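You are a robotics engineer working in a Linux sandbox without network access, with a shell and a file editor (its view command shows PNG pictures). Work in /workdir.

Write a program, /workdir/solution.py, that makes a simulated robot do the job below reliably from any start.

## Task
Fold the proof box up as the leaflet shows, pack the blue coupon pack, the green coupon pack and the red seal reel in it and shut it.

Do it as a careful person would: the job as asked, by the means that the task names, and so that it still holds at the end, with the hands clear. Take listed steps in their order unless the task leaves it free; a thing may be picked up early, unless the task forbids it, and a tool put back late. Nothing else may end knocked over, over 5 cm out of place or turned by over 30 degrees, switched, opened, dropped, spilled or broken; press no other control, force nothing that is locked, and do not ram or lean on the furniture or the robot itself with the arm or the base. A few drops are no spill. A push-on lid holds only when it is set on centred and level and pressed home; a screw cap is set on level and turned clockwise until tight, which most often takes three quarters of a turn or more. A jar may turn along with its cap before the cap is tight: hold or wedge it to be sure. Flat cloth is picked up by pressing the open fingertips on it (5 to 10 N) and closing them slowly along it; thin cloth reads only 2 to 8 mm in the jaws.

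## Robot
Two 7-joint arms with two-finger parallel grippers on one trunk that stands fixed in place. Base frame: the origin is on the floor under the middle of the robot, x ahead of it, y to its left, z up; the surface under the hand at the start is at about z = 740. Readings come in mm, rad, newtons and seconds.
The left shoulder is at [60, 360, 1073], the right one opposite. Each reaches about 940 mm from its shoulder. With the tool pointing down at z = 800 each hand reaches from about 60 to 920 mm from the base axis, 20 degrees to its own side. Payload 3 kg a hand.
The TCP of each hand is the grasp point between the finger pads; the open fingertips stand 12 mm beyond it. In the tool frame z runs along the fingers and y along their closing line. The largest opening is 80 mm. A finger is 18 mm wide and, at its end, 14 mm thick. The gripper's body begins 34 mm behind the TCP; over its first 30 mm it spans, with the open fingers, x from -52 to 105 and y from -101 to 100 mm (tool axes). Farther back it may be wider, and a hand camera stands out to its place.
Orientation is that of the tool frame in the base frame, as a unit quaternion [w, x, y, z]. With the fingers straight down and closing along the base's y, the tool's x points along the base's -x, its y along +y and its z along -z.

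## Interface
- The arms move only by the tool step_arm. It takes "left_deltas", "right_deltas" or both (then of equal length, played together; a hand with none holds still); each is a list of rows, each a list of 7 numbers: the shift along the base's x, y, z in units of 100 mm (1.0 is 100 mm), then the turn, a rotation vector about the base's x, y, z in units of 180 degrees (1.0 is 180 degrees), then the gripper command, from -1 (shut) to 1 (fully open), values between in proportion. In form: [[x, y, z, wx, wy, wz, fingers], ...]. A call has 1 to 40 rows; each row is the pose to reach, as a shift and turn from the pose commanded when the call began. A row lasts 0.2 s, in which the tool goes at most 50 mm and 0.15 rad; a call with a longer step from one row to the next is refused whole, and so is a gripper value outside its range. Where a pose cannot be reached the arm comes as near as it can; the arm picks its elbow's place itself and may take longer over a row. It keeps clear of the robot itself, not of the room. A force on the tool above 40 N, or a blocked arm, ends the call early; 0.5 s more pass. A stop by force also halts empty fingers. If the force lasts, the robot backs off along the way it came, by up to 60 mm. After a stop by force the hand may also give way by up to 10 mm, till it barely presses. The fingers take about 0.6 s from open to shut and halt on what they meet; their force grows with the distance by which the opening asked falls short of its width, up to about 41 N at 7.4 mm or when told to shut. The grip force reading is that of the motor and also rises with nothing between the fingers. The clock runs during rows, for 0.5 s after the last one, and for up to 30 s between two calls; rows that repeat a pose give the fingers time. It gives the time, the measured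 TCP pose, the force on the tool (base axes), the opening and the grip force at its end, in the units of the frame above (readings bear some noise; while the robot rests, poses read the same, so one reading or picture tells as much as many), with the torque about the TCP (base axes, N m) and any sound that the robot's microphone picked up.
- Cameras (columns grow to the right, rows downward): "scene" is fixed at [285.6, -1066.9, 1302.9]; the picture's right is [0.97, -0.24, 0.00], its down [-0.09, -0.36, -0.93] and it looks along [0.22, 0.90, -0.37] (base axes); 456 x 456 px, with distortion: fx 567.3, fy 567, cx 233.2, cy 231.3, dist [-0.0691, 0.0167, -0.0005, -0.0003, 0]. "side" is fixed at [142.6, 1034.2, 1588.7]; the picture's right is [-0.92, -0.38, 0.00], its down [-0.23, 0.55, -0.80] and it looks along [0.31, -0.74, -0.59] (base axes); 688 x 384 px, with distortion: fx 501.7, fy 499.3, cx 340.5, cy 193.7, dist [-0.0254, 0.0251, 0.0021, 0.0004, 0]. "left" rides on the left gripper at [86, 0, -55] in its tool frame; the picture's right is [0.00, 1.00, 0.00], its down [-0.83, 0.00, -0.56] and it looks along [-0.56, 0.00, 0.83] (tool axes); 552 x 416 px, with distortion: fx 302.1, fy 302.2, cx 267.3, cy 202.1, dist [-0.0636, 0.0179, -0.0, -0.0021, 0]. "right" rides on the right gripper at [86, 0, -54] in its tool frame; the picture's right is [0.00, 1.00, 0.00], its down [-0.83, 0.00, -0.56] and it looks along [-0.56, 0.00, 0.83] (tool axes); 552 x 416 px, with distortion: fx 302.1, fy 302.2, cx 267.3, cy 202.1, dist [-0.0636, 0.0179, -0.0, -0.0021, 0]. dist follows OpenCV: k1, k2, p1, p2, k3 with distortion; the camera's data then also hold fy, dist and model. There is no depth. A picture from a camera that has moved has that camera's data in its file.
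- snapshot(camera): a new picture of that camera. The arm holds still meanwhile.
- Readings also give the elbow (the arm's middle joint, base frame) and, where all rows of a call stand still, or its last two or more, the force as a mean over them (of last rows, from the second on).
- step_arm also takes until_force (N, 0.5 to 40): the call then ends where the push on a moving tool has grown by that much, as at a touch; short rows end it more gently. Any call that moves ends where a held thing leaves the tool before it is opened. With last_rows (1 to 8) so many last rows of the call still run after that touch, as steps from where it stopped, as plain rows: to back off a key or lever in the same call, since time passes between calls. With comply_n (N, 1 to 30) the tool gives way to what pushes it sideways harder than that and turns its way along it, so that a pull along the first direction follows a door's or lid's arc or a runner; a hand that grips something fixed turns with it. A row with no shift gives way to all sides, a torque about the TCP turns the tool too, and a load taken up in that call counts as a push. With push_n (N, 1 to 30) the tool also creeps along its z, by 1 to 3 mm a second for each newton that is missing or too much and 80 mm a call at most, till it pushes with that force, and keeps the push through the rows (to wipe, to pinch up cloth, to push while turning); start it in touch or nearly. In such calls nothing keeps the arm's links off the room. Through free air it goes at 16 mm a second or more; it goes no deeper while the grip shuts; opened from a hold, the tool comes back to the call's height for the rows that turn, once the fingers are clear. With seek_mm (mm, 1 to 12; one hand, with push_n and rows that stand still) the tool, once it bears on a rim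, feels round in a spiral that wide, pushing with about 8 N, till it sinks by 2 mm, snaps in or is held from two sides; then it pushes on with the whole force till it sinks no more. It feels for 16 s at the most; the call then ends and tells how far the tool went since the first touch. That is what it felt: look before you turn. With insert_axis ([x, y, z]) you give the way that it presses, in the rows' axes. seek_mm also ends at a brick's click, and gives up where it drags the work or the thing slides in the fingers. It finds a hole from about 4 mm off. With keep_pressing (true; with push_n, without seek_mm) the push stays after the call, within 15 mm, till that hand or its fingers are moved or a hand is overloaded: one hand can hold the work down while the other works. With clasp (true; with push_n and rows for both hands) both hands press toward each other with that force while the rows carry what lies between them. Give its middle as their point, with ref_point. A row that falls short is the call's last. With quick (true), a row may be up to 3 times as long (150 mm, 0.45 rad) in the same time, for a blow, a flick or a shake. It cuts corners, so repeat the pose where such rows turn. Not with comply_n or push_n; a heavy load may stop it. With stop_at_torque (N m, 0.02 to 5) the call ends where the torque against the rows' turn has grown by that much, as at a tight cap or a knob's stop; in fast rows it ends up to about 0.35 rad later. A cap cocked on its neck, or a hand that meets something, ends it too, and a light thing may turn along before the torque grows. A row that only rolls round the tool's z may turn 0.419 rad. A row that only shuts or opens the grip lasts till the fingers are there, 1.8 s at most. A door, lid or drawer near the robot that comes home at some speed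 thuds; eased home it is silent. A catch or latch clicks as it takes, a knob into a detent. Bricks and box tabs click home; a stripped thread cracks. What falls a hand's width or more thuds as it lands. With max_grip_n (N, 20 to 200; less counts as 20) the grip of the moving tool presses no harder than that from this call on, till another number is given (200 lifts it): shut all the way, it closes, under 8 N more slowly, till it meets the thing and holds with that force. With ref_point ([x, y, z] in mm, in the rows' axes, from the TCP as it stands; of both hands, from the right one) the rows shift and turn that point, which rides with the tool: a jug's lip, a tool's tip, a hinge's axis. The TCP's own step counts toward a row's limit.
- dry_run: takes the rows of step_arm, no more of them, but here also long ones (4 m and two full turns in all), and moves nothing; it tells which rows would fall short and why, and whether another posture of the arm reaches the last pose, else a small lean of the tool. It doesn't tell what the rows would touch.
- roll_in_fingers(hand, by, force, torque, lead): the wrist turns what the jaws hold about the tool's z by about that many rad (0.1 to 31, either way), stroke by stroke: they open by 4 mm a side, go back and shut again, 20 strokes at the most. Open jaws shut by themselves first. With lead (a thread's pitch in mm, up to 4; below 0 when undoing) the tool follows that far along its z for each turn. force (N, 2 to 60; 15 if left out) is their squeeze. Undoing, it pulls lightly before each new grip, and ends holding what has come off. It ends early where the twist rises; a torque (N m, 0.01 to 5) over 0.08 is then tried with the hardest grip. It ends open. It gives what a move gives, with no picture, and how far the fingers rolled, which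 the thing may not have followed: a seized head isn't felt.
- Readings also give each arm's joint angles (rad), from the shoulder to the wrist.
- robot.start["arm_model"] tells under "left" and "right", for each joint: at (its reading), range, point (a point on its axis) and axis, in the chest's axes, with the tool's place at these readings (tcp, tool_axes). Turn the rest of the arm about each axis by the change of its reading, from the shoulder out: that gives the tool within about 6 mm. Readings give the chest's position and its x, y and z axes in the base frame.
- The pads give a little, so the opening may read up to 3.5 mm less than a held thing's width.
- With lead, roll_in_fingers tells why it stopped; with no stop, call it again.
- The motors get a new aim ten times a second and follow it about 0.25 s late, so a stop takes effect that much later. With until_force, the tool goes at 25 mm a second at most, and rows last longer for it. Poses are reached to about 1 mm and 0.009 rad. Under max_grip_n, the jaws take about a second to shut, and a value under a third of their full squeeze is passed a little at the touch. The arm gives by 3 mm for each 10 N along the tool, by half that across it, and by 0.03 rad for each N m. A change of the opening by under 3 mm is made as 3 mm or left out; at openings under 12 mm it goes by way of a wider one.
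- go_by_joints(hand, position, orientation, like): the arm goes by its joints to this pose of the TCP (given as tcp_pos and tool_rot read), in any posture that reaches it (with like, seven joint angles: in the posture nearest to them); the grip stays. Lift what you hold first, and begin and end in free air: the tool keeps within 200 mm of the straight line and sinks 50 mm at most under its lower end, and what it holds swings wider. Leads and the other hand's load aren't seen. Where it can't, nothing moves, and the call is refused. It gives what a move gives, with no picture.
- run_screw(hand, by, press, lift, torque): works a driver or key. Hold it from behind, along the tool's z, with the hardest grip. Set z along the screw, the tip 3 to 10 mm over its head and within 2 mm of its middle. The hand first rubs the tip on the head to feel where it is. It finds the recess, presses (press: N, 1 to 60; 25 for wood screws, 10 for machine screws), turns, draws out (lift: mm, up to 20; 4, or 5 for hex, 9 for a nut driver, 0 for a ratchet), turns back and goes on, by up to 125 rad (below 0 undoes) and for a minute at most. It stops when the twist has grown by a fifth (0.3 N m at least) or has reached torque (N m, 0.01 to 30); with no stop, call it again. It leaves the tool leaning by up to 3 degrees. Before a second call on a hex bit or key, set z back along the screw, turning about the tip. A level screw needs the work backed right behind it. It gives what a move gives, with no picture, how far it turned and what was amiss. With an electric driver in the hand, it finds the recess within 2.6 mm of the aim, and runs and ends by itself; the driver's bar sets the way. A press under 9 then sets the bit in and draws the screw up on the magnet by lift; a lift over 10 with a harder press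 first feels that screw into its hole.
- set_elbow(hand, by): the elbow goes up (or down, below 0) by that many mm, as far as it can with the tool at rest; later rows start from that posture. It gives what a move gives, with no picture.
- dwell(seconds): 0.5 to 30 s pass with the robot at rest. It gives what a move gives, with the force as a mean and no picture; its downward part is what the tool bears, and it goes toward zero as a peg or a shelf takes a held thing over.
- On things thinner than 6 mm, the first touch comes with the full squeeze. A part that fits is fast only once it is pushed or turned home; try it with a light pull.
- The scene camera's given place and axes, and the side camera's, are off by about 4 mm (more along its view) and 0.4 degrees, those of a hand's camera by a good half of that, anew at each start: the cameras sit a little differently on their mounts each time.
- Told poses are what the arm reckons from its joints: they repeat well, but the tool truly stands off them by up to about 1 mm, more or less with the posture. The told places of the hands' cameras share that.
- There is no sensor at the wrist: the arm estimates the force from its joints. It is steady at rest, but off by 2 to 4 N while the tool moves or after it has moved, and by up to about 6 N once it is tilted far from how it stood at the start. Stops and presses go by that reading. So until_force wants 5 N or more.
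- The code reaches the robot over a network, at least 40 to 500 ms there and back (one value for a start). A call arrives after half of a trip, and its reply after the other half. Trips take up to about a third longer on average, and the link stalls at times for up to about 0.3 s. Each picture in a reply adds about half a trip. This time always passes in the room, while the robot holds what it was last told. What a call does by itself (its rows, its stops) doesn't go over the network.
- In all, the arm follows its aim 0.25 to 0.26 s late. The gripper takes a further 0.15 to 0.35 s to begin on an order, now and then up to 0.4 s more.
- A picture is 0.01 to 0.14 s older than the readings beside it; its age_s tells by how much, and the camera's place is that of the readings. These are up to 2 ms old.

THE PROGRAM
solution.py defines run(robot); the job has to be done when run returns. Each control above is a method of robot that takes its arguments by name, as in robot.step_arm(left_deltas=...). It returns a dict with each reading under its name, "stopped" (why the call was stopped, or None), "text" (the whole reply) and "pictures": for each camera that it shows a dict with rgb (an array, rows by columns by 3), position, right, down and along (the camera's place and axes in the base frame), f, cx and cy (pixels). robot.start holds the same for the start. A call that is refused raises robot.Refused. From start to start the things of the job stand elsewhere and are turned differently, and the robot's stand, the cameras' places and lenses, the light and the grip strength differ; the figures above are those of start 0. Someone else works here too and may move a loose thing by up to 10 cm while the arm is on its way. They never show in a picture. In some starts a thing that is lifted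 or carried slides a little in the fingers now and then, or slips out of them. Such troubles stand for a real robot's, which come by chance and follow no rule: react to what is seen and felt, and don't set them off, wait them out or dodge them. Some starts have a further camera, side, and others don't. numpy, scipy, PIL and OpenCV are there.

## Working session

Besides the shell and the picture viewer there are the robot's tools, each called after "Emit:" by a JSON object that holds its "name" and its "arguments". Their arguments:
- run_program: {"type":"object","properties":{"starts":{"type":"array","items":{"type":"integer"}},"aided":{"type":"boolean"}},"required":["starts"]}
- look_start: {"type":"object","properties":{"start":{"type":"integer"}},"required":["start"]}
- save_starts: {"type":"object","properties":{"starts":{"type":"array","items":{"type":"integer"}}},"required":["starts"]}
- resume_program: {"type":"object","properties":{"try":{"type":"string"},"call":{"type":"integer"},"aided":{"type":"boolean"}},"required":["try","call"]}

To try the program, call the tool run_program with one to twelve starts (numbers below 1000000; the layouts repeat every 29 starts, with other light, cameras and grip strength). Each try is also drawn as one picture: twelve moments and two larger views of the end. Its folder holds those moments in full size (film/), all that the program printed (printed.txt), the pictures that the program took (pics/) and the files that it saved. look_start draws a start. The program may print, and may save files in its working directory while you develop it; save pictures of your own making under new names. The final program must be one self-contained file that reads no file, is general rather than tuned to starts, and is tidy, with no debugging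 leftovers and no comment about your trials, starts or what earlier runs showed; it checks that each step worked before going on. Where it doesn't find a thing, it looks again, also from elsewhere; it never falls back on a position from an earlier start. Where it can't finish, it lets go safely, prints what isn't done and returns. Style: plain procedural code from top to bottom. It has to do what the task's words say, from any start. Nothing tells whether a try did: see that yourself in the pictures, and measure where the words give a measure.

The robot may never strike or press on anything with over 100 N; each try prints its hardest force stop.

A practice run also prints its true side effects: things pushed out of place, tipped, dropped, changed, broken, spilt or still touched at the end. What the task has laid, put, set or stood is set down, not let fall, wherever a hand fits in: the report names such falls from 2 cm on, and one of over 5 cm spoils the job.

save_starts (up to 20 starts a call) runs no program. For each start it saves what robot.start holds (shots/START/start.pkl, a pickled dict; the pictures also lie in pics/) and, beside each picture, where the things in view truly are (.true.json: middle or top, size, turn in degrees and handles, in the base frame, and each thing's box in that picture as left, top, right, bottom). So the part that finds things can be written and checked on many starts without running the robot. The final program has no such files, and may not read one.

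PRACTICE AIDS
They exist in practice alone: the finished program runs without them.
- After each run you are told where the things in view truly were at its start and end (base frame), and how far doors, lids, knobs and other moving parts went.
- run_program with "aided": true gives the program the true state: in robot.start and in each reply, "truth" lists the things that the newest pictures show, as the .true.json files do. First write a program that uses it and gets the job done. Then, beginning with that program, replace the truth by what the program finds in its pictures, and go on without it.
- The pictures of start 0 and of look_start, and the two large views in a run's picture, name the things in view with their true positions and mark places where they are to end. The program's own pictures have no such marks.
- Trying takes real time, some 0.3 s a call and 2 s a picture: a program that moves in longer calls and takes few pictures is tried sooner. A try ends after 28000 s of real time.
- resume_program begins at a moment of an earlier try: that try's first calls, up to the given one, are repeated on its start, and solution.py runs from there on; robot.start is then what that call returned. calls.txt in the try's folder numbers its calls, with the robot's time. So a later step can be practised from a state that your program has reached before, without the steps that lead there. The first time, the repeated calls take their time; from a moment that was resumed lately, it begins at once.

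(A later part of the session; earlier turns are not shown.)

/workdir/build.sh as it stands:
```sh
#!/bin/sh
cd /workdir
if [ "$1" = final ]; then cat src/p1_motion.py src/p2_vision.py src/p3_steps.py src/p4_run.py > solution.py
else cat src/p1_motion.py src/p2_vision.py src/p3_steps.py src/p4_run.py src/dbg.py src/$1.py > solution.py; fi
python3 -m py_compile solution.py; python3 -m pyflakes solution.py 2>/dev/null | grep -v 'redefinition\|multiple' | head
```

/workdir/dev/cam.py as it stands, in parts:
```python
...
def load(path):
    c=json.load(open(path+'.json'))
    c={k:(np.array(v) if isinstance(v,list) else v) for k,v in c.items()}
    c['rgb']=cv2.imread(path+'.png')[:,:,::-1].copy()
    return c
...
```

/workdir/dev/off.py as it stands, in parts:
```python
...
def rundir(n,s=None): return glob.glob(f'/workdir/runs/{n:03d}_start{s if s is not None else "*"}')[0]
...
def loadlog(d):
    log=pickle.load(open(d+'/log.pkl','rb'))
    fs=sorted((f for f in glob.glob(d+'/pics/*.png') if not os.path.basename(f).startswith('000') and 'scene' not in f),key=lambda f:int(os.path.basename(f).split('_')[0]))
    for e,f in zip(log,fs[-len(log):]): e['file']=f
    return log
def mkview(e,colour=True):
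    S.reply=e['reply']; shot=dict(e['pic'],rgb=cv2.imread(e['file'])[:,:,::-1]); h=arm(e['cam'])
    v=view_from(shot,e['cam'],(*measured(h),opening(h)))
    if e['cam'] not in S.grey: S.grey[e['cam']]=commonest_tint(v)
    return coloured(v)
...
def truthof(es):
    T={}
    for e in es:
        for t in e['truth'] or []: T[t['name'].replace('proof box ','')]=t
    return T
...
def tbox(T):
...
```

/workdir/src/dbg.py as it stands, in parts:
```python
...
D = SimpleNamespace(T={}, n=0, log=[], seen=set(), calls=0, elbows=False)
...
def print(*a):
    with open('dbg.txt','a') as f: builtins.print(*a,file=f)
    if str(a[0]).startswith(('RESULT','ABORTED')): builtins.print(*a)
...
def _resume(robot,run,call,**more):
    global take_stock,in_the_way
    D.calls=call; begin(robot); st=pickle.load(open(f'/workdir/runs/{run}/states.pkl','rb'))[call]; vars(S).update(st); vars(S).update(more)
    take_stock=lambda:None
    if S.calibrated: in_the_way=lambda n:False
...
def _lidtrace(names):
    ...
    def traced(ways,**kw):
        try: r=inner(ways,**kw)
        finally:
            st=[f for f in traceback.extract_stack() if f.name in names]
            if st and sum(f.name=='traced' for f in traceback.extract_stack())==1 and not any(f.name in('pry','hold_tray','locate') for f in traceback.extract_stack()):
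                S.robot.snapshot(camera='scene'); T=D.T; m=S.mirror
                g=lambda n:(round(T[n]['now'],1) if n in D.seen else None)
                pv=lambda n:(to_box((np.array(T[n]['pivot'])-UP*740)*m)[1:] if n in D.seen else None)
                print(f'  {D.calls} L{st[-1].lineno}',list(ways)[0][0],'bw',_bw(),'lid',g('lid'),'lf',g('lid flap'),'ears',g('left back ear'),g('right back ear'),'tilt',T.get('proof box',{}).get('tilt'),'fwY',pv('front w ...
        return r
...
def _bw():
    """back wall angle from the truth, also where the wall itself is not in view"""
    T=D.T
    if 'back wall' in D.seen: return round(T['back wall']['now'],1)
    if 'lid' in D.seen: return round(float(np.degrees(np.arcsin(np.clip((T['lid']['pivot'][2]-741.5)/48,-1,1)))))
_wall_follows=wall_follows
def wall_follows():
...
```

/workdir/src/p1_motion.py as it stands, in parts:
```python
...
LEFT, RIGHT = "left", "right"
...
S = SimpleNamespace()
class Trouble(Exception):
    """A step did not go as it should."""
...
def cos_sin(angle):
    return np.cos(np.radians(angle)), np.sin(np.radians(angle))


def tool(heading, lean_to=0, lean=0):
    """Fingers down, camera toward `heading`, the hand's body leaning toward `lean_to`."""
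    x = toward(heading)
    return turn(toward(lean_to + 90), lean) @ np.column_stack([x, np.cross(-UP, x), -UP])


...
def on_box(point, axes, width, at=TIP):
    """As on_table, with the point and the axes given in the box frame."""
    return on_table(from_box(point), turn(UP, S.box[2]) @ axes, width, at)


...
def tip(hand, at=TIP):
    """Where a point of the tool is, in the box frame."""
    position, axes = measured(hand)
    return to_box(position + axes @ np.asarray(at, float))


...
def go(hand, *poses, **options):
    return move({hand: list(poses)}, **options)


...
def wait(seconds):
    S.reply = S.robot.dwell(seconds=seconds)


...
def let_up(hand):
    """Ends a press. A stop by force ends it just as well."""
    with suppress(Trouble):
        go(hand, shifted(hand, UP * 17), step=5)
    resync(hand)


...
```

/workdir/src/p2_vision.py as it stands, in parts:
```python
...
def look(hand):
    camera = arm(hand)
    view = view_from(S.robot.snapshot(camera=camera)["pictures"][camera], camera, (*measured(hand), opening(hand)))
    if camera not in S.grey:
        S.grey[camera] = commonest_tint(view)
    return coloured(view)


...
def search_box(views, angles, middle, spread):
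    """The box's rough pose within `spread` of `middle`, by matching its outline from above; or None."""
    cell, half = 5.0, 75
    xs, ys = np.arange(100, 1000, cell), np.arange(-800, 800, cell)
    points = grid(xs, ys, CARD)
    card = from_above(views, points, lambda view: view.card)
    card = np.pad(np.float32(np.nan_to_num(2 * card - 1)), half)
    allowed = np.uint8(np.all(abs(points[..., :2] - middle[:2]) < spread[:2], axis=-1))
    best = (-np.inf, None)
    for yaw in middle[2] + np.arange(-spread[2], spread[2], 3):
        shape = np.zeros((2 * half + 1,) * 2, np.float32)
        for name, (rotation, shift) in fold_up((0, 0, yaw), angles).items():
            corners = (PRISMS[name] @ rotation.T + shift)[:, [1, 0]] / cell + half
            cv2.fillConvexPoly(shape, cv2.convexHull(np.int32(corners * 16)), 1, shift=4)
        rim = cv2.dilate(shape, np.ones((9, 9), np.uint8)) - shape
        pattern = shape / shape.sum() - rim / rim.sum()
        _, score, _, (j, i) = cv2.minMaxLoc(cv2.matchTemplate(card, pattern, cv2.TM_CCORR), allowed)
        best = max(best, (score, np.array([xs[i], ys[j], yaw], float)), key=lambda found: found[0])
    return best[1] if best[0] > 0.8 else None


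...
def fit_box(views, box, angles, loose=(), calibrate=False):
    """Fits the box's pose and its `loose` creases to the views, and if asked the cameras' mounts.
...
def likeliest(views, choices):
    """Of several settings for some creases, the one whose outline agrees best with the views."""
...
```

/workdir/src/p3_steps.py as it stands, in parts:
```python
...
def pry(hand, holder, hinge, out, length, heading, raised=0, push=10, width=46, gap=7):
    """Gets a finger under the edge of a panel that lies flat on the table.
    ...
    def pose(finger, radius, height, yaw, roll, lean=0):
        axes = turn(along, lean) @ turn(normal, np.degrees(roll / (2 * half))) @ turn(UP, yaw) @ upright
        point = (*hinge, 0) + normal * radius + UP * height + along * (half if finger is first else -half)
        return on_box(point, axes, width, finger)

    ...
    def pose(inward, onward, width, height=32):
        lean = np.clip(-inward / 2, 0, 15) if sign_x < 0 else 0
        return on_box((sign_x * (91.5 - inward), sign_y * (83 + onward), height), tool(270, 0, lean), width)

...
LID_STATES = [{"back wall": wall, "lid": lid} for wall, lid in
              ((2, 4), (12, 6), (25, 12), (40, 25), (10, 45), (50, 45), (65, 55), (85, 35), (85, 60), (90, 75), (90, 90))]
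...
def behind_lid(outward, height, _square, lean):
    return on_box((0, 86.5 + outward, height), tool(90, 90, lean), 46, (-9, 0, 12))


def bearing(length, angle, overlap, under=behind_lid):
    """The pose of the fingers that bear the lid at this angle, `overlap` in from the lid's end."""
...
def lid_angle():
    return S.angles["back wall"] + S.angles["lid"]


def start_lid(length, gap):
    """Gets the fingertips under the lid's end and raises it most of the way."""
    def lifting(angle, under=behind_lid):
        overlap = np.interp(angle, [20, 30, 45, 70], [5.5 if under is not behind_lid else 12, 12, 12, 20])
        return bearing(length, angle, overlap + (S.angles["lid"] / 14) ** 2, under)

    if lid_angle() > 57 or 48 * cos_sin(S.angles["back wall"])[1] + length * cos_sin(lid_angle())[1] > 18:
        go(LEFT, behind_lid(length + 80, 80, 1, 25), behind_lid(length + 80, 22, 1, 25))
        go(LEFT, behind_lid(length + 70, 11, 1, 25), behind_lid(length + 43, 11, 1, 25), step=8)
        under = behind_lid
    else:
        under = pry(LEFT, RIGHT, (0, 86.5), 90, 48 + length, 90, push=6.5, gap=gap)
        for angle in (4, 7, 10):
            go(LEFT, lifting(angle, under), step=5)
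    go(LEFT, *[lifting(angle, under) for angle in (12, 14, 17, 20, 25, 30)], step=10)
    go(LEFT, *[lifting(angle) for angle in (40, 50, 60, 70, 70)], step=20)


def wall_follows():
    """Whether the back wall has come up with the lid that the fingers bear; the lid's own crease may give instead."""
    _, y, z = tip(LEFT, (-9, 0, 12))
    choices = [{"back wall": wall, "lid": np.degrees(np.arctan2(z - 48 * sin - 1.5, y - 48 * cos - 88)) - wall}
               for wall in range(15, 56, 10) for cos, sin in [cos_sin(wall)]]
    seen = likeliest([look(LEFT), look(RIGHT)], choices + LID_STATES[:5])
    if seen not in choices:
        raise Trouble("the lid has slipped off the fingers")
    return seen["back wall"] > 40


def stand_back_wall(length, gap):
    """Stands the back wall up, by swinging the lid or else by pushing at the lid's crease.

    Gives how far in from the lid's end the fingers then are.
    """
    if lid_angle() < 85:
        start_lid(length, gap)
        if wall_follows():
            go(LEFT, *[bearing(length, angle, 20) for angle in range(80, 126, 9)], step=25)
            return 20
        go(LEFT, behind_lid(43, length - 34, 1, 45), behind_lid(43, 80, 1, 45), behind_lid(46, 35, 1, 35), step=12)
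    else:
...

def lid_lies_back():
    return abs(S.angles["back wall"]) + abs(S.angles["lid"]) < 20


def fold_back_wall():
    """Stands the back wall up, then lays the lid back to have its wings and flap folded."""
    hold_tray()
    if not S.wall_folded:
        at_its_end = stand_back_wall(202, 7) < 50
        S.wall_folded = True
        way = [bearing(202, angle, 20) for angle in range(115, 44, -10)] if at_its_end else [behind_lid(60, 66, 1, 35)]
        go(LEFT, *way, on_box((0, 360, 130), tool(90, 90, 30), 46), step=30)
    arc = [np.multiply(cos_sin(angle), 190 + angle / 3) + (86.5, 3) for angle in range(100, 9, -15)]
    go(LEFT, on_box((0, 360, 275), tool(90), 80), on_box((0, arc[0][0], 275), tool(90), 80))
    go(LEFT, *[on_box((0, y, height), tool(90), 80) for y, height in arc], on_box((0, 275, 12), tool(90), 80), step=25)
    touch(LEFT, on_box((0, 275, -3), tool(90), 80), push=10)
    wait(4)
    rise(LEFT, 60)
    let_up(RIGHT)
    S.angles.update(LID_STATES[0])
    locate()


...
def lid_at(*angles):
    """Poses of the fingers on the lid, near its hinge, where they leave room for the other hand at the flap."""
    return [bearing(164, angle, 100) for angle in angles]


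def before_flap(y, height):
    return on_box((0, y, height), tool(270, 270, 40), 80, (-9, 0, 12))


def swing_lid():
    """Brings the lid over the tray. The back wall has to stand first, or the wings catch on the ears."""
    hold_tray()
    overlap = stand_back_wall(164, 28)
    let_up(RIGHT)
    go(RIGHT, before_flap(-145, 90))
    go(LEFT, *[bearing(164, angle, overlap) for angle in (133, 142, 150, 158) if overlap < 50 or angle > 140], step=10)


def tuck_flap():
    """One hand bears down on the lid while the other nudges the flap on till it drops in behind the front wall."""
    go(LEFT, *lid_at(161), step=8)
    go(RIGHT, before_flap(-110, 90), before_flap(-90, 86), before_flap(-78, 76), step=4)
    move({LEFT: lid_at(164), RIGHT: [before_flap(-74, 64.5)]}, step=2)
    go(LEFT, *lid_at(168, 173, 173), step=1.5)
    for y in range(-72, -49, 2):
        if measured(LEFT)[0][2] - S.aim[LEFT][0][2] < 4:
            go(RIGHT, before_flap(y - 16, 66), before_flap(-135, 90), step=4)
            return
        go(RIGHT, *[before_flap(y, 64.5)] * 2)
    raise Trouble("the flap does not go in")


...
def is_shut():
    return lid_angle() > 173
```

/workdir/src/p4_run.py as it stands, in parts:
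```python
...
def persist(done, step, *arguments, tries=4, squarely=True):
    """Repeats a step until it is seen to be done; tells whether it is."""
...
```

Emit:
{"name": "resume_program", "arguments": {"try": "runs/091_start4", "call": 439, "aided": true}}

```text
start 4: the program ran to its end; ended at 901 s after 46 calls; force stops 1, the hardest at 40 N; side effects: none; picture: runs/100_start4/film.png
truly, at the start (base frame, mm): proof box middle [588.0, -153.0, 741.0], turned 26.0 degrees; blue coupon pack middle [544.0, 230.0, 750.0], turned -22.0 degrees; proof box inside top [588.0, -151.0, 743.0], turned 26.0 degrees; green coupon pack middle [838.0, 262.0, 750.0], turned 137.0 degrees; red seal reel middle [554.0, -556.0, 751.0], turned 60.0 degrees; proof box left front ear middle [535.0, -305.0, 741.0], turned to -0.0 degrees (shut 90.0, open 0.0); proof box wall top middle [650.0, -277.0, 741.0], turned to -0.0 degrees (shut 90.0, open 0.0); proof box front wall middle [637.0, -252.0, 741.0], turned to -0.0 degrees (shut 90.0, open 0.0); proof box inner wall middle [662.0, -301.0, 741.0], turned to -0.0 degrees (shut 90.0, open 0.0); proof box lid flap middle [447.0, 131.0, 741.0], turned to 0.0 degrees (shut 90.0, open 0.0); proof box left side middle [485.0, -204.0, 741.0], turned to 0.0 degrees (shut 90.0, open 0.0); proof box lid middle [492.0, 41.0, 741.0], turned to -0.0 degrees (shut 90.0, open 0.0); proof box right lid wing middle [586.0, 91.0, 741.0], turned to 0.0 degrees (shut 90.0, open 0.0); proof box left lid wing middle [396.0, -3.0, 741.0], turned to 0.0 degrees (shut 90.0, open 0.0); proof box right front ear middle [742.0, -202.0, 741.0], turned to -0.0 degrees (shut 90.0, open 0.0); proof box left back ear middle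 [436.0, -105.0, 741.0], turned to 0.0 degrees (shut 90.0, open 0.0)
truly, at the end (base frame, mm): proof box middle [577.0, -110.0, 741.0], turned 2.0 degrees; blue coupon pack middle [603.0, -66.0, 753.0], turned 3.0 degrees; proof box inside top [577.0, -108.0, 743.0], turned 2.0 degrees; green coupon pack middle [608.0, -137.0, 753.0], turned -178.0 degrees; red seal reel middle [522.0, -115.0, 754.0], turned 69.0 degrees; proof box lid middle [577.0, -102.0, 799.0], turned to 86.2 degrees (shut 90.0, open 0.0); proof box lid flap middle [580.0, -184.0, 790.0], turned to 90.8 degrees (shut 90.0, open 0.0); proof box wall top middle [580.0, -193.0, 790.0], turned to 89.4 degrees (shut 90.0, open 0.0); proof box inner wall middle [580.0, -189.0, 766.0], turned to 89.8 degrees (shut 90.0, open 0.0); proof box front wall middle [580.0, -197.0, 766.0], turned to 89.4 degrees (shut 90.0, open 0.0); proof box right lid wing middle [664.0, -104.0, 781.0], turned to 89.1 degrees (shut 90.0, open 0.0); proof box left lid wing middle [490.0, -110.0, 781.0], turned to 88.8 degrees (shut 90.0, open 0.0); proof box right side middle [669.0, -106.0, 766.0], turned to 89.2 degrees (shut 90.0, open 0.0); proof box left side middle [485.0, -113.0, 766.0], turned to 89.2 degrees (shut 90.0, open 0.0); proof box back wall middle [574.0, -22.0, 766.0], turned to 86.8 degrees (shut 90.0, open 0.0); proof box right back ear middle [639.0, -24.0, 766.0], turned to 89.3 degrees (shut 90.0, open 0.0)
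truly, parts that move: proof box left front ear turns from 90 (shut) to 0 (open) degrees: -0 at the start, -0 to -0 on the way, -0 at the end; proof box wall top turns from 90 (shut) to 0 (open) degrees: -0 at the start, -0 to 89.4 on the way, 89.4 at the end; proof box front wall turns from 90 (shut) to 0 (open) degrees: -0 at the start, -0 to 90.5 on the way, 89.4 at the end; proof box inner wall turns from 90 (shut) to 0 (open) degrees: -0 at the start, -0 to 89.9 on the way, 89.8 at the end; proof box lid flap turns from 90 (shut) to 0 (open) degrees: 0 at the start, 0 to 92.6 on the way, 90.8 at the end; proof box left side turns from 90 (shut) to 0 (open) degrees: 0 at the start, 0 to 89.2 on the way, 89.2 at the end; proof box lid turns from 90 (shut) to 0 (open) degrees: -0 at the start, -0 to 86.2 on the way, 86.2 at the end; proof box right lid wing turns from 90 (shut) to 0 (open) degrees: 0 at the start, 0 to 89.7 on the way, 89.1 at the end
RESULT True
```

```bash
cd /workdir && cat runs/099_*/dbg.txt runs/100_*/dbg.txt | cut -c1-200
```

```text
  291 L1158 l bw -1 lid 6.2 lf 0.0 ears None 87.2 tilt 0 fwY [-87.8   1. ] flaphinge [295.2  19. ] L [336.   13.8] [ 2.5 -3.6] R [-71.3  62.4] [-0.4 20.8]
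  293 L1158 l bw 1 lid 8.3 lf 0.0 ears None 87.2 tilt 0 fwY [-87.8   1. ] flaphinge [294.2  28. ] L [334.2  25.9] [ 0.3 -2.6] R [-71.3  62.4] [-0.9 20.2]
  295 L1158 l bw 2 lid 9.6 lf 0.0 ears None 87.2 tilt 0 fwY [-87.8   1. ] flaphinge [293.2  36. ] L [332.4  36.9] [ 0.3 -3.3] R [-71.9  62.3] [-0.2 20.6]
  297 L1158 l bw 13 lid 19.5 lf 1.6 ears None 87.2 tilt 1 fwY [-87.8   1. ] flaphinge [273.2  96. ] L [298.7 108. ] [ 1.4 -1.7] R [-71.9  62.2] [-1.8 22.5]
  299 L1158 l bw 27 lid 51.7 lf 1.6 ears None 87.2 tilt 1 fwY [-87.8   1. ] flaphinge [173.2 180. ] L [181.5 206.9] [ 1.2 -2.5] R [-72.2  62.2] [-3.4 22.1]
  #301 wall_follows False true 21.7 51.7
  303 L1162 l bw 14.7 lid 76.8 lf 1.3 ears 87.9 87.2 tilt 0 fwY [-87.8   1. ] flaphinge [127.2 177. ] L [132.8  34.8] [3.5 0.8] R [-71.2  62.3] [-0.8 23. ]
  305 L1165 l bw 79.7 lid 65.4 lf 1.3 ears 88.9 88.8 tilt 0 fwY [-87.8   1. ] flaphinge [-39.8 142. ] L [59.1 75.4] [ 2.1 -1.2] R [-71.3  62.3] [-1.4 22. ]
  307 L1181 l bw 33.2 lid 38.0 lf 1.2 ears 88.9 88.2 tilt 0 fwY [-87.8   1. ] flaphinge [178.2 182. ] L [352.1 133.9] [ 0.2 -2.2] R [-71.2  62.3] [-3.2 23.3]
  309 L1183 l bw 33.2 lid 38.0 lf 1.2 ears 88.9 88.2 tilt 0 fwY [-87.8   1. ] flaphinge [178.2 182. ] L [ 39.  274.3] [ 1.3 -0.2] R [-71.5  62.3] [-1.  22.2]
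  311 L1184 l bw -0.0 lid 2.9 lf 1.2 ears 88.9 88.2 tilt 0 fwY [-87.8   1. ] flaphinge [296.2  10. ] L [266.4  11.7] [-1.  -0.7] R [-71.5  62.3] [-0.3 22.6]
  313 L1185 l bw -0.0 lid 0.0 lf 1.2 ears None 88.2 tilt 0 fwY [-87.8   1. ] flaphinge [296.2   1. ] L [266.6   3.5] [1.6 0. ] R [-71.4  62.3] [ 0.  22.6]
  316 L1187 l bw 1.2 lid 5.2 lf 1.2 ears 88.9 88.2 tilt 0 fwY [-87.8   1. ] flaphinge [295.2  20. ] L [266.3  59.7] [-0.4 -3.1] R [-71.5  62.3] [-0.2 22.6]
  318 L1188 r bw 1.4 lid 5.5 lf 1.2 ears 88.8 88.2 tilt 0 fwY [-86.8   2. ] flaphinge [296.2  22. ] L [266.3  59.4] [-0.6 -3.2] R [-71.2  71.2] [ 0.8 -1.5]
  #321 go_by_joints left 
#323 fold_back_wall: [ 437.9 -114.6   -0.3] err [ 2.2 -0.9  0.1] | bw=-1 lid=10 | TRUE fw=89 iw=89 ls=89 lid=6 rbe=88 rfe=90 rs=89 wt=90
RESULT True
  446 L1158 l bw 3 lid 4.2 lf 68.0 ears 87.9 None tilt 0 fwY [-86.7   1. ] flaphinge [296.4  23. ] L [329.7  22.2] [-0.7  0.7] R [-71.3  62.4] [ 1.9 22.6]
  448 L1158 l bw 3 lid 4.7 lf 68.3 ears 87.9 None tilt 0 fwY [-86.7   1. ] flaphinge [295.4  25. ] L [292.8  10.8] [1.  0.4] R [-71.3  62.4] [ 2.8 21.3]
  450 L1158 l bw 19 lid 11.0 lf 68.1 ears 87.9 None tilt 0 fwY [-86.7   1. ] flaphinge [273.4  98. ] L [265.8  88. ] [ 0.7 -2.2] R [-71.3  62.5] [ 2.7 21.6]
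  452 L1158 l bw 26.9 lid 48.5 lf 68.1 ears None None tilt 0 fwY [-86.7   1. ] flaphinge [169.4 182. ] L [168.4 171.8] [ 0.8 -1.2] R [-71.6  62.6] [ 2.1 21.3]
  #454 wall_follows True true 38.1 35.0
  456 L1160 l bw 80.7 lid 45.6 lf 68.0 ears 88.9 88.9 tilt 0 fwY [-86.7   1. ] flaphinge [ -2.7 180. ] L [  9.2 167.9] [1.7 0.2] R [-71.2  62.6] [ 4.  23.1]
  458 L1214 r bw 80.9 lid 45.3 lf 68.0 ears 88.9 88.9 tilt 0 fwY [-86.7   1. ] flaphinge [ -2.7 180. ] L [  9.  167.9] [1.4 0.4] R [-71.5  71.7] [1.6 0.1]
  460 L1215 r bw 82.0 lid 44.0 lf 68.0 ears 89.0 89.0 tilt 0 fwY [-86.7   1. ] flaphinge [ -2.7 181. ] L [  9.1 167.9] [1.4 0. ] R [-144.8   90.4] [ 3.2 -0.7]
  462 L1216 l bw 90.5 lid 67.2 lf 68.0 ears 90.0 90.0 tilt 0 fwY [-88.7   1. ] flaphinge [-66.7 111. ] L [-45.8 104.1] [-0.2  1.7] R [-145.2   90.4] [ 2.4 -0.6]
  464 L1221 l bw 85.6 lid 76.7 lf 67.6 ears 89.2 89.2 tilt 0 fwY [-85.7   1. ] flaphinge [-63.7  99. ] L [26.9 71.4] [-1.   0.9] R [-145.2   90.5] [ 2.3 -0.6]
  466 L1222 r bw 85.7 lid 76.6 lf 79.3 ears 89.3 89.3 tilt 0 fwY [-85.7   1. ] flaphinge [-63.7  99. ] L [27.  71.6] [0.7 0.6] R [-77.8  76.5] [0.2 2.4]
  468 L1223 l bw 86.0 lid 79.9 lf 86.2 ears 89.3 89.3 tilt 0 fwY [-83.7   1. ] flaphinge [-64.7  89. ] L [25.7 68.2] [0.6 0.7] R [-74.5  65. ] [0.4 1.6]
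  470 L1224 l bw 89.9 lid 75.7 lf 91.2 ears 89.6 89.6 tilt 0 fwY [-83.7   1. ] flaphinge [-67.8  90. ] L [21.9 68.4] [ 6.3 18.5] R [-75.4  65.8] [-1.4  1.5]
  472 L1229 r bw 89.8 lid 75.9 lf 91.2 ears 89.6 89.6 tilt 0 fwY [-83.7   1. ] flaphinge [-67.8  90. ] L [22.  68.4] [ 6.2 18.3] R [-75.2  65.7] [-4.3  2.5]
  474 L1229 r bw 89.5 lid 76.2 lf 92.6 ears 89.5 89.5 tilt 0 fwY [-82.7   1. ] flaphinge [-67.8  90. ] L [22.4 68.4] [ 7.  18.4] R [-74.   65.4] [-6.4  1.8]
  #475 [886] shut/tuck_flap/traced stopped in row 2 (left hand): the force on the tool passed its limit at 40 N (the readings are from  ('r', [580.0, -200.0, 808.0], [3.1, 1.2, 0.7])
  476 L1229 r bw 86.8 lid 86.2 lf 90.8 ears 89.3 89.3 tilt 0 fwY [-80.8   1. ] flaphinge [-66.8  69. ] L [23.4 63.2] [ 0.3 -0.6] R [-70.1  64.9] [1.2 0.7]
shut: stopped in row 2 (left hand): the force on the tool passed its limit at 40 N (the readings are from after the stop); the commanded pose is now the measured one
  TROUBLE 476 [('shut', 1241), ('tuck_flap', 1229), ('go', 176), ('traced', 1500), ('move', 171)]
#485 persist: [ 578.6 -109.     2.4] err [1.4 0.8 0.5] | bw=87 lid=86 flap=90 nw=91 fw=95 | TRUE bw=87 fw=89 iw=90 llw=89 ls=89 lid=86 lf=91 rbe=89 rlw=89 rs=89 wt=89
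RESULT True
```

```bash
cd /workdir && python3 - <<'EOF'
p='src/p3_steps.py'; s=open(p).read()
a=s.index('def start_lid(length, gap):'); b=s.index('def lid_lies_back():')
s=s[:a]+'''def start_lid(length, gap):
    """Gets the fingertips under the lid's end and raises it a little. Deeper in, it would butt on the pads' ledge."""
    if lid_angle() > 57 or 48 * cos_sin(S.angles["back wall"])[1] + length * cos_sin(lid_angle())[1] > 18:
        go(LEFT, behind_lid(length + 80, 80, 1, 25), behind_lid(length + 80, 22, 1, 25))
        go(LEFT, behind_lid(length + 70, 11, 1, 25), behind_lid(length + 43, 11, 1, 25), step=8)
        go(LEFT, *[bearing(length, angle, 12) for angle in (12, 14, 17, 20, 25, 30)], step=10)
    else:
        under = pry(LEFT, RIGHT, (0, 86.5), 90, 48 + length, 90, push=6.5, gap=gap)
        for angle in (4, 7, 10):
            go(LEFT, bearing(length, angle, 5.5, under), step=5)
        go(LEFT, *[bearing(length, angle, 5.5, under) for angle in (12, 14, 17, 20)],
           bearing(length, 25, 9, under), bearing(length, 30, 12, under), step=10)


def back_wall_seen():
    """How far the back wall has come up with the lid that the fingers bear; the lid's own crease may give instead."""
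    _, y, z = tip(LEFT, (-9, 0, 12))
    choices = [{"back wall": wall, "lid": np.degrees(np.arctan2(z - 48 * sin - 1.5, y - 48 * cos - 88)) - wall}
               for wall in range(15, 86, 5) for cos, sin in [cos_sin(wall)]]
    seen = likeliest([look(LEFT), look(RIGHT)], choices + LID_STATES[:5])
    if seen not in choices:
        raise Trouble("the lid has slipped off the fingers")
    return seen["back wall"]


def swing_back_wall_up(length, gap):
    """Raises the back wall by swinging the lid, and tells whether it followed. If not, the fingers end behind it."""
    if lid_angle() >= 85:
        go(LEFT, behind_lid(120, 130, 1, 35), behind_lid(75, 35, 1, 35))
        return False
    start_lid(length, gap)
    bent = (S.angles["lid"] / 14) ** 2
    for angles, least in (((40, 50, 60, 70, 70), 38), ((80, 90, 97, 105, 105), 68)):
        go(LEFT, *[bearing(length, angle, np.interp(angle, [45, 70], [12, 20]) + bent) for angle in angles], step=20)
        if back_wall_seen() < least:
            go(LEFT, behind_lid(43, length - 34, 1, 45), behind_lid(43, 80, 1, 45), behind_lid(46, 35, 1, 35), step=12)
            return False
    go(LEFT, bearing(length, 115, 20), bearing(length, 125, 20), step=20)
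    return True


def push_back_wall_up():
    """Takes the wall up by the lid's crease, then pushes it upright."""
    go(LEFT, *[behind_lid(*np.multiply(cos_sin(angle), 48) + (1.5, 18.5), 1, 35) for angle in range(20, 71, 10)],
       behind_lid(10, 44, 1, 35), behind_lid(1, 43, 1, 35), step=6)
    wait(3)


'''+s[b:]
s=s.replace('''        at_its_end = stand_back_wall(202, 7) < 50
        S.wall_folded = True
        way = [bearing(202, angle, 20) for angle in range(115, 44, -10)] if at_its_end else [behind_lid(60, 66, 1, 35)]
        go(LEFT, *way, on_box((0, 360, 130), tool(90, 90, 30), 46), step=30)
''','''        if swing_back_wall_up(202, 7):
            back = [bearing(202, angle, 20) for angle in range(115, 44, -10)]
        else:
            push_back_wall_up()
            back = [behind_lid(60, 45, 1, 35)]
        S.wall_folded = True
        go(LEFT, *back, on_box((0, 360, 130), tool(90, 90, 30), 46), step=30)
''')
a=s.index('    overlap = stand_back_wall(164, 28)'); b=s.index('def tuck_flap():')
s=s[:a]+'''    if swing_back_wall_up(164, 28):
        onward = [bearing(164, angle, 20) for angle in (133, 142, 150, 158)]
    else:
        push_back_wall_up()
        go(LEFT, behind_lid(1, 50, 1, 35), bearing(164, 132, 158), step=4)
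        onward = [bearing(164, angle, overlap) for angle, overlap in ((142, 151), (150, 143), (157, 133), (160, 119))]
    let_up(RIGHT)
    go(RIGHT, before_flap(-145, 90))
    go(LEFT, *onward, step=8)


'''+s[b:]
s=s.replace('return lid_angle() > 173','return lid_angle() > 176')
open(p,'w').write(s)
p='src/dbg.py'; s=open(p).read()
a=s.index('_wall_follows=wall_follows')
s=s[:a]+'''_back_wall_seen=back_wall_seen
def back_wall_seen():
    r=_back_wall_seen(); print(f'  #{D.calls} back_wall_seen',r,'true',_bw(),D.T['lid']['now']); D.checks+=1; return 0 if D.checks==D.force_fallback else r
D.force_fallback=0; D.checks=0
'''
s=s.replace("('pry','hold_tray','locate')","('start_lid','hold_tray','locate')")
open(p,'w').write(s)
EOF
cat > src/t3.py <<'EOF'
def run(robot):
    _resume(robot,'091_start4',439)
    D.force_fallback=1
    _lidtrace(['shut','swing_lid','tuck_flap'])
    print('RESULT',persist(is_shut, shut, tries=2, squarely=False))
EOF
./build.sh t3
```

```text
(no output)
```

Emit:
{"name": "resume_program", "arguments": {"try": "runs/091_start4", "call": 439, "aided": true}}

```text
start 4: the program ran to its end; ended at 978 s after 92 calls; force stops 0; side effects: none; picture: runs/101_start4/film.png
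truly, at the start (base frame, mm): proof box middle [588.0, -153.0, 741.0], turned 26.0 degrees; blue coupon pack middle [544.0, 230.0, 750.0], turned -22.0 degrees; proof box inside top [588.0, -151.0, 743.0], turned 26.0 degrees; green coupon pack middle [838.0, 262.0, 750.0], turned 137.0 degrees; red seal reel middle [554.0, -556.0, 751.0], turned 60.0 degrees; proof box left front ear middle [535.0, -305.0, 741.0], turned to -0.0 degrees (shut 90.0, open 0.0); proof box wall top middle [650.0, -277.0, 741.0], turned to -0.0 degrees (shut 90.0, open 0.0); proof box front wall middle [637.0, -252.0, 741.0], turned to -0.0 degrees (shut 90.0, open 0.0); proof box inner wall middle [662.0, -301.0, 741.0], turned to -0.0 degrees (shut 90.0, open 0.0); proof box lid flap middle [447.0, 131.0, 741.0], turned to 0.0 degrees (shut 90.0, open 0.0); proof box left side middle [485.0, -204.0, 741.0], turned to 0.0 degrees (shut 90.0, open 0.0); proof box lid middle [492.0, 41.0, 741.0], turned to -0.0 degrees (shut 90.0, open 0.0); proof box right lid wing middle [586.0, 91.0, 741.0], turned to 0.0 degrees (shut 90.0, open 0.0); proof box left lid wing middle [396.0, -3.0, 741.0], turned to 0.0 degrees (shut 90.0, open 0.0); proof box right front ear middle [742.0, -202.0, 741.0], turned to -0.0 degrees (shut 90.0, open 0.0); proof box left back ear middle [436.0, -105.0, 741.0], turned to 0.0 degrees (shut 90.0, open 0.0)
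truly, at the end (base frame, mm): proof box middle [583.0, -289.0, 741.0], turned 2.0 degrees; blue coupon pack middle [609.0, -243.0, 753.0], turned 3.0 degrees; proof box inside top [583.0, -287.0, 743.0], turned 2.0 degrees; green coupon pack middle [614.0, -312.0, 753.0], turned -178.0 degrees; red seal reel middle [528.0, -289.0, 754.0], turned 69.0 degrees; proof box lid flap middle [576.0, -118.0, 939.0], turned to 67.9 degrees (shut 90.0, open 0.0); proof box left lid wing middle [491.0, -155.0, 861.0], turned to 89.2 degrees (shut 90.0, open 0.0); proof box lid middle [577.0, -136.0, 851.0], turned to 21.2 degrees (shut 90.0, open 0.0); proof box right lid wing middle [665.0, -149.0, 861.0], turned to 89.6 degrees (shut 90.0, open 0.0); proof box left side middle [491.0, -292.0, 766.0], turned to 89.2 degrees (shut 90.0, open 0.0); proof box wall top middle [586.0, -372.0, 790.0], turned to 89.3 degrees (shut 90.0, open 0.0); proof box left back ear middle [515.0, -207.0, 766.0], turned to 88.1 degrees (shut 90.0, open 0.0); proof box inner wall middle [586.0, -368.0, 766.0], turned to 89.9 degrees (shut 90.0, open 0.0); proof box front wall middle [586.0, -375.0, 766.0], turned to 89.4 degrees (shut 90.0, open 0.0); proof box back wall middle [579.0, -185.0, 759.0], turned to 45.4 degrees (shut 90.0, open 0.0); proof box right back ear middle [644.0, -202.0, 766.0], turned to 87.5 degrees (shut 90.0, open 0.0)
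truly, parts that move: proof box left front ear turns from 90 (shut) to 0 (open) degrees: -0 at the start, -0 to 89.6 on the way, 89.6 at the end; proof box wall top turns from 90 (shut) to 0 (open) degrees: -0 at the start, -0 to 89.3 on the way, 89.3 at the end; proof box front wall turns from 90 (shut) to 0 (open) degrees: -0 at the start, -0 to 89.7 on the way, 89.4 at the end; proof box inner wall turns from 90 (shut) to 0 (open) degrees: -0 at the start, -0 to 89.9 on the way, 89.9 at the end; proof box lid flap turns from 90 (shut) to 0 (open) degrees: 0 at the start, 0 to 68.3 on the way, 67.9 at the end; proof box left side turns from 90 (shut) to 0 (open) degrees: 0 at the start, 0 to 89.2 on the way, 89.2 at the end; proof box lid turns from 90 (shut) to 0 (open) degrees: -0 at the start, -0 to 49.8 on the way, 21.2 at the end; proof box right lid wing turns from 90 (shut) to 0 (open) degrees: 0 at the start, 0 to 89.7 on the way, 89.6 at the end
RESULT False
```

```bash
cd /workdir && cat runs/101_*/dbg.txt | cut -c1-200
```

```text
  449 L1217 l bw 26.7 lid 48.9 lf 68.1 ears None None tilt 0 fwY [-86.7   1. ] flaphinge [169.4 182. ] L [168.6 172.3] [ 2.2 -1.9] R [-72.4  62.5] [ 2.5 21.7]
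  #451 back_wall_seen 35 true 38.1 35.0
  453 L1217 l bw 48.4 lid 32.5 lf 68.1 ears 87.9 86.2 tilt 0 fwY [-86.7   1. ] flaphinge [143.4 198. ] L [132.4  35.5] [0.8 0.2] R [-72.   62.6] [ 2.7 21.1]
  455 L1220 l bw 89.4 lid 23.4 lf 68.1 ears 89.5 89.5 tilt 0 fwY [-86.7   1. ] flaphinge [ 23.3 200. ] L [87.3 49.5] [ 4.2 14. ] R [-72.1  62.6] [ 3.9 22.6]
  458 L1221 l bw 90.1 lid 23.4 lf 68.0 ears 89.7 89.7 tilt 1 fwY [-86.7   1. ] flaphinge [ 16.3 201. ] L [85.8 53.5] [ 1.5 -1.7] R [-72.9  62.3] [ 0.8 23.3]
  460 L1223 r bw 72.1 lid 24.6 lf 68.0 ears 88.2 88.2 tilt 0 fwY [-104.8    1. ] flaphinge [ 63.3 209. ] L [85.1 54.7] [-0.1 -0.3] R [-71.1  72.1] [2.7 1.1]
  462 L1224 r bw 71.6 lid 25.8 lf 68.0 ears 88.2 88.2 tilt 0 fwY [-104.8    1. ] flaphinge [ 62.3 209. ] L [85.1 54.6] [-0.3 -0.9] R [-145.    90.1] [2.5 1.1]
  464 L1225 l bw 82.9 lid 30.8 lf 68.0 ears 89.0 89.0 tilt 0 fwY [-128.8    1. ] flaphinge [-14.7 198. ] L [45.3 65.3] [2.  1.1] R [-145.6   89.6] [2.1 1.8]
  466 L1230 l bw 82.6 lid 31.4 lf 68.0 ears 89.0 89.0 tilt 0 fwY [-144.8    1. ] flaphinge [-31.7 198. ] L [26.6 71.4] [0.7 0.5] R [-145.7   89.6] [1.6 1.5]
  468 L1231 r bw 82.2 lid 31.9 lf 68.0 ears 89.0 89.0 tilt 0 fwY [-144.8    1. ] flaphinge [-31.7 198. ] L [26.7 71.4] [0.8 0.5] R [-78.3  76. ] [ 1.  -0.1]
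  470 L1232 l bw 83.1 lid 31.7 lf 68.0 ears 89.1 89.1 tilt 0 fwY [-146.8    1. ] flaphinge [-35.7 197. ] L [25.6 68.4] [1.  0.8] R [-74.8  64.3] [1.4 0.3]
  472 L1233 l bw 86.0 lid 30.7 lf 68.0 ears 89.3 89.3 tilt 0 fwY [-151.8    1. ] flaphinge [-47.7 195. ] L [22.8 58.1] [1.2 0.6] R [-75.   64.4] [1.  0.2]
  474 L1236 r bw 85.3 lid 31.6 lf 68.0 ears 89.2 89.2 tilt 0 fwY [-151.8    1. ] flaphinge [-47.7 195. ] L [23.  58.3] [1.2 0.5] R [-135.8   89.7] [1.4 2. ]
  476 L1251 l bw 87.0 lid 31.0 lf 68.0 ears 89.4 89.4 tilt 0 fwY [-152.8    1. ] flaphinge [-53.7 193. ] L [22.1 53.8] [2.4 0.8] R [-230.3  150.2] [ 1.  -1.2]
  479 L1253 l bw 89.9 lid 36.4 lf 67.9 ears 89.6 89.6 tilt 0 fwY [-250.9    1. ] flaphinge [-174.8  181. ] L [-85.1  61.9] [0.1 1.4] R [-230.4  150. ] [ 0.7 -1. ]
  481 L1254 l bw 90.5 lid 36.8 lf 67.9 ears 90.0 90.0 tilt 0 fwY [-258.9    2. ] flaphinge [-184.8  179. ] L [-86.3  49.7] [3.2 9.6] R [-230.1  150.1] [ 0.8 -1.1]
  484 L1256 l bw 88.2 lid 34.5 lf 67.9 ears 89.4 89.4 tilt 0 fwY [-259.9    1. ] flaphinge [-172.8  187. ] L [-85.3  62.2] [ 1.  -0.9] R [-230.3  149.9] [ 0.8 -1. ]
  #487 go_by_joints left 
#499 shut: [ 577.1 -115.3    2.1] err [ -5.8 173.4   0.1] | bw=85 lid=60 flap=45 nw=91 fw=91 | TRUE bw=45 fw=89 iw=90 lbe=88 llw=89 ls=89 lid=21 lf=68 rbe=88 rlw=90 wt=89
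shut: the box was not found
  TROUBLE 499 [('shut', 1258), ('locate', 1457), ('locate', 621), ('find_box_anew', 596)]
#515 persist: [ 577.1 -115.3    2.1] err [ -5.8 173.4   0.1] | bw=85 lid=60 flap=45 nw=91 fw=91 | TRUE 
shut: the box was not found
  TROUBLE 515 [('locate', 1457), ('locate', 621), ('find_box_anew', 596)]
#531 persist: [ 577.1 -115.3    2.1] err [ -5.8 173.4   0.1] | bw=85 lid=60 flap=45 nw=91 fw=91 | TRUE 
RESULT False
```

```bash
cd /workdir && python3 - <<'EOF'
p='src/p3_steps.py'; s=open(p).read()
s=s.replace('''        go(LEFT, behind_lid(1, 50, 1, 35), bearing(164, 132, 158), step=4)
        onward = [bearing(164, angle, overlap) for angle, overlap in ((142, 151), (150, 143), (157, 133), (160, 119))]
''','''        go(LEFT, behind_lid(1, 50, 1, 35), bearing(164, 135, 154), bearing(164, 139, 112), step=5)
        onward = lid_at(145, 151, 157)
''')
open(p,'w').write(s)
EOF
cat dev/off.py; python3 - <<'EOF'
import pickle
L=pickle.load(open('/workdir/runs/101_start4/log.pkl','rb'))
print([(i,e['call'],e['cam'][0],e['who'][-14:]) for i,e in enumerate(L)][-26:])
EOF
```

```text
# offline helpers: exec the program parts, rebuild views from a run's log
import pickle,glob,os,sys,time,json
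for f in ('p1_motion','p2_vision','p3_steps'):
    if os.path.exists(f'/workdir/src/{f}.py'): exec(open(f'/workdir/src/{f}.py').read())
np.set_printoptions(suppress=True,precision=1,linewidth=170)
def rundir(n,s=None): return glob.glob(f'/workdir/runs/{n:03d}_start{s if s is not None else "*"}')[0]
def reset(m=1):
    S.mirror=np.array([1.,m,1.]); S.mount={LEFT:np.zeros(6),RIGHT:np.zeros(6)}; S.grey={}; S.box=np.zeros(3)
def loadlog(d):
    log=pickle.load(open(d+'/log.pkl','rb'))
    fs=sorted((f for f in glob.glob(d+'/pics/*.png') if not os.path.basename(f).startswith('000') and 'scene' not in f),key=lambda f:int(os.path.basename(f).split('_')[0]))
    for e,f in zip(log,fs[-len(log):]): e['file']=f
    return log
def mkview(e,colour=True):
    S.reply=e['reply']; shot=dict(e['pic'],rgb=cv2.imread(e['file'])[:,:,::-1]); h=arm(e['cam'])
    v=view_from(shot,e['cam'],(*measured(h),opening(h)))
    if e['cam'] not in S.grey: S.grey[e['cam']]=commonest_tint(v)
    return coloured(v)
NAMES={'front wall':'front wall','wall top':'wall top','inner wall':'inner wall','back wall':'back wall','lid':'lid','flap':'lid flap'}
def truthof(es):
    T={}
    for e in es:
        for t in e['truth'] or []: T[t['name'].replace('proof box ','')]=t
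    return T
PIV={'right side':(91.5,0),'left side':(-91.5,0),'front wall':(0,-86.5),'back wall':(0,86.5)}
def tbox(T):
    m=S.mirror[1]
    P=[(0,0)] if 'proof box' in T else []; Q=[T['proof box']['centre'][:2]] if P else []
    for n in PIV:
        if n in T: P.append(PIV[n]); Q.append(T[n]['pivot'][:2])
    if 'lid' in T and abs(T.get('back wall',{'now':9})['now'])<3: P.append((0,134.5)); Q.append(T['lid']['pivot'][:2])
    if 'lid flap' in T and abs(T['lid flap']['pivot'][2]-741.5)<8: P.append((0,297.7)); Q.append(T['lid flap']['pivot'][:2])
    if len(P)<3: return np.full(3,np.nan)
    P=np.array(P,float)@[1,1j]; Q=np.array(Q,float)@[1,1j]
    e=np.sum((Q-Q.mean())*np.conj(P-P.mean())); e/=abs(e); o=Q.mean()-e*P.mean(); yaw=np.degrees(np.angle(e))
    if m<0: yaw=(180-yaw+180)%360-180
    return np.array([o.real,o.imag*m,yaw])
def tangles(T):
    a={n:0. for n in PANELS}
    for n,k in NAMES.items():
        if k in T: a[n]=T[k]['now']
    for s,k in zip(('near','far'),('left','right')[::int(S.mirror[1])]):
        for n,q in (('side','side'),('front ear','front ear'),('back ear','back ear'),('wing','lid wing')):
            if f'{k} {q}' in T: a[f'{s} {n}']=T[f'{k} {q}']['now']
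    return a
FLAT={n:0. for n in PANELS}
def draw(v,box,angles,sc=2):
    im=np.clip(v.rgb[...,::-1]*min(2,125/np.median(v.rgb)),0,255).astype(np.uint8); im[v.clear==0]//=2
    im=cv2.resize(im,None,fx=sc,fy=sc,interpolation=cv2.INTER_CUBIC)
    pl=fold_up(box,angles); e=edges_seen(v,pl,4)
    for n,(R,t) in pl.items():
        P=PRISMS[n][len(PRISMS[n])//2:]@R.T+t
        Q=np.concatenate([a+(b-a)*np.linspace(0,1,8)[:,None] for a,b in zip(P,np.roll(P,-1,0))])
        cv2.polylines(im,[np.int32(((pixels(v,Q)+.5)*sc-.5)*16)],True,(255,255,0),1,cv2.LINE_AA,4)
    for p in through_lens(v,e.target): cv2.circle(im,tuple(np.int32((p+.5)*sc)),2,(0,0,255),-1)
    return im[::-1,::-1]
[(16, 481, 's', 'st/shut/traced'), (17, 484, 's', '/let_up/traced'), (18, 488, 'l', '/locate/locate'), (19, 489, 'r', '/locate/locate'), (20, 492, 'l', 'ox_anew/survey'), (21, 493, 'r', 'ox_anew/survey'), (22, 495, 'l', 'ox_anew/survey'), (23, 496, 'r', 'ox_anew/survey'), (24, 498, 'l', 'ox_anew/survey'), (25, 499, 'r', 'ox_anew/survey'), (26, 504, 'l', '/locate/locate'), (27, 505, 'r', '/locate/locate'), (28, 508, 'l', 'ox_anew/survey'), (29, 509, 'r', 'ox_anew/survey'), (30, 511, 'l', 'ox_anew/survey'), (31, 512, 'r', 'ox_anew/survey'), (32, 514, 'l', 'ox_anew/survey'), (33, 515, 'r', 'ox_anew/survey'), (34, 520, 'l', '/locate/locate'), (35, 521, 'r', '/locate/locate'), (36, 524, 'l', 'ox_anew/survey'), (37, 525, 'r', 'ox_anew/survey'), (38, 527, 'l', 'ox_anew/survey'), (39, 528, 'r', 'ox_anew/survey'), (40, 530, 'l', 'ox_anew/survey'), (41, 531, 'r', 'ox_anew/survey')]
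```

```bash
cd /workdir && python3 - <<'EOF'
p='src/p2_vision.py'; s=open(p).read()
s=s.replace('''    """The box's rough pose within `spread` of `middle`, by matching its outline from above; or None."""''','''    """How well the box's outline from above matches at best within `spread` of `middle`, and at which pose."""''')
s=s.replace("    return best[1] if best[0] > 0.8 else None\n","    return best\n")
open(p,'w').write(s)
EOF
cat > dev/t_find.py <<'EOF'
exec(open('/workdir/dev/off.py').read())
d=rundir(101); log=loadlog(d); st=pickle.load(open('/workdir/runs/091_start4/states.pkl','rb'))[439]
vars(S).update(st)
for es,ov in ((log[20:26],log[26:28]),(log[36:42],log[34:36])):
  views=[mkview(e) for e in es]; T=truthof(es); print('true',tbox(T))
  for ch in LID_STATES:
    a={**S.angles,**ch}; t=time.time()
    sc,box=search_box(views,a,(550,0,S.box[2]),(300,380,60))
    b,an,sh=fit_box(views,box,a,['back wall','lid'])
    print(ch,round(sc,2),box,'fit',b,round(an['back wall']),round(an['lid']),round(sh,2),round(time.time()-t,1))
EOF
python3 dev/t_find.py
```

```text
true [ 582.8 -288.6    2.1]
{'back wall': 2, 'lid': 4} 0.95 [285.  135.    2.1] fit [303.  163.    6.9] -12 -14 0.11 0.5
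{'back wall': 12, 'lid': 6} 0.94 [285.  145.    2.1] fit [304.3 163.    2.9] 9 4 0.11 0.5
{'back wall': 25, 'lid': 12} 0.9 [265.  175.   -3.9] fit [304.8 153.3   3.1] 27 13 0.1 0.5
{'back wall': 40, 'lid': 25} 1.12 [270.  245.   -3.9] fit [297.2 266.7   5. ] 39 25 0.14 0.5
{'back wall': 10, 'lid': 45} 0.98 [270.  240.   -3.9] fit [270.  240.   -3.9] 10 45 0.0 0.2
{'back wall': 50, 'lid': 45} 1.17 [275.  325.    2.1] fit [297.  331.2   3.4] 49 45 0.09 0.5
{'back wall': 65, 'lid': 55} 1.19 [280.  325.   -3.9] fit [297.2 331.2  -6.2] 95 51 0.23 0.5
{'back wall': 85, 'lid': 35} 1.21 [280.  340.   -6.9] fit [296.4 331.7  -6.2] 95 51 0.2 0.5
{'back wall': 85, 'lid': 60} 1.21 [280.  340.   -6.9] fit [296.4 331.6  -6.2] 95 50 0.23 0.5
{'back wall': 90, 'lid': 75} 1.22 [280.  345.   -6.9] fit [298.2 331.4  -6.2] 95 72 0.24 0.5
{'back wall': 90, 'lid': 90} 1.21 [280.  345.   -6.9] fit [303.5 335.4  -2.8] 99 94 0.24 0.5Traceback (most recent call last):
  File "/workdir/dev/t_find.py", line 5, in <module>
    views=[mkview(e) for e in es]; T=truthof(es); print('true',tbox(T))
           ~~~~~~^^^
  File "<string>", line 15, in mkview
KeyError: 'file'
```

```bash
cd /workdir && sed -i "s|    log=pickle.load(open(d+'/log.pkl','rb'))|    log=[e for e in pickle.load(open(d+'/log.pkl','rb')) if e['cam']!='scene']|" dev/off.py && sed -i "s/((log\[20:26\],log\[26:28\]),(log\[36:42\],log\[34:36\]))/((log[-22:-16],0),(log[-6:],0))/" dev/t_find.py && python3 dev/t_find.py
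```

```text
true [ 582.8 -288.6    2.1]
{'back wall': 2, 'lid': 4} 0.64 [ 550.  -315.   -15.9] fit [ 585.  -287.9    2.4] 45 22 0.99 0.4
{'back wall': 12, 'lid': 6} 0.66 [ 550.  -315.   -15.9] fit [ 585.  -287.9    2.4] 45 22 0.99 0.4
{'back wall': 25, 'lid': 12} 0.67 [ 555.  -305.   -15.9] fit [ 585.  -287.9    2.4] 45 22 0.99 0.4
{'back wall': 40, 'lid': 25} 0.67 [590.  375.    2.1] fit [590.6 410.    4. ] 17 26 0.17 0.4
{'back wall': 10, 'lid': 45} 0.65 [590.  375.    2.1] fit [590.  407.9   3.3] -4 37 0.21 0.4
{'back wall': 50, 'lid': 45} 0.61 [ 590.  -185.   -18.9] fit [ 590.8 -183.4  -10. ] 42 62 0.19 0.5
{'back wall': 65, 'lid': 55} 0.56 [ 590.  -185.   -18.9] fit [ 592.8 -182.7  -12.7] 57 58 0.19 0.4
{'back wall': 85, 'lid': 35} 0.59 [ 580.  -155.    11.1] fit [ 581.5 -126.     2. ] 94 27 0.12 0.4
{'back wall': 85, 'lid': 60} 0.59 [ 580.  -155.    11.1] fit [ 580.8 -170.4    1.9] 67 67 0.17 0.4
{'back wall': 90, 'lid': 75} 0.58 [ 570.  -150.    14.1] fit [ 580.9 -169.3    2.1] 69 81 0.15 0.4
{'back wall': 90, 'lid': 90} 0.59 [ 570.  -150.    17.1] fit [ 579.  -126.5    2.5] 112 90 0.11 0.4
true [ 582.8 -288.6    2.1]
{'back wall': 2, 'lid': 4} 0.68 [ 600.  -305.     8.1] fit [ 584.6 -288.     1.9] -1 -15 0.51 0.5
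{'back wall': 12, 'lid': 6} 0.68 [ 595.  -310.     5.1] fit [ 584.5 -288.     2.3] 44 23 0.98 0.5
{'back wall': 25, 'lid': 12} 0.67 [ 600.  -305.     8.1] fit [ 584.5 -288.     2.3] 44 23 0.98 0.5
{'back wall': 40, 'lid': 25} 0.68 [595.  375.    2.1] fit [601.5 365.9   7.6] 20 20 0.26 0.5
{'back wall': 10, 'lid': 45} 0.65 [ 600.  -310.     8.1] fit [ 584.5 -288.     2.3] 44 23 0.99 0.5
{'back wall': 50, 'lid': 45} 0.65 [ 580.  -150.    11.1] fit [ 586.1 -124.5   -1.9] 50 45 0.13 0.4
{'back wall': 65, 'lid': 55} 0.65 [ 570.  -150.    17.1] fit [ 579.2 -128.1    3.3] 102 10 0.22 0.5
{'back wall': 85, 'lid': 35} 0.66 [ 585.  -125.     2.1] fit [ 585.9 -125.7   -1.7] 104 10 0.22 0.5
{'back wall': 85, 'lid': 60} 0.66 [ 585.  -125.     2.1] fit [ 591.4 -122.1   -6.4] 105 36 0.18 0.5
{'back wall': 90, 'lid': 75} 0.65 [ 560.  -140.    23.1] fit [ 554.5 -142.3   27.7] 71 71 0.06 0.5
{'back wall': 90, 'lid': 90} 0.65 [ 560.  -145.    23.1] fit [ 579.5 -130.     2.8] 99 92 0.11 0.5
```

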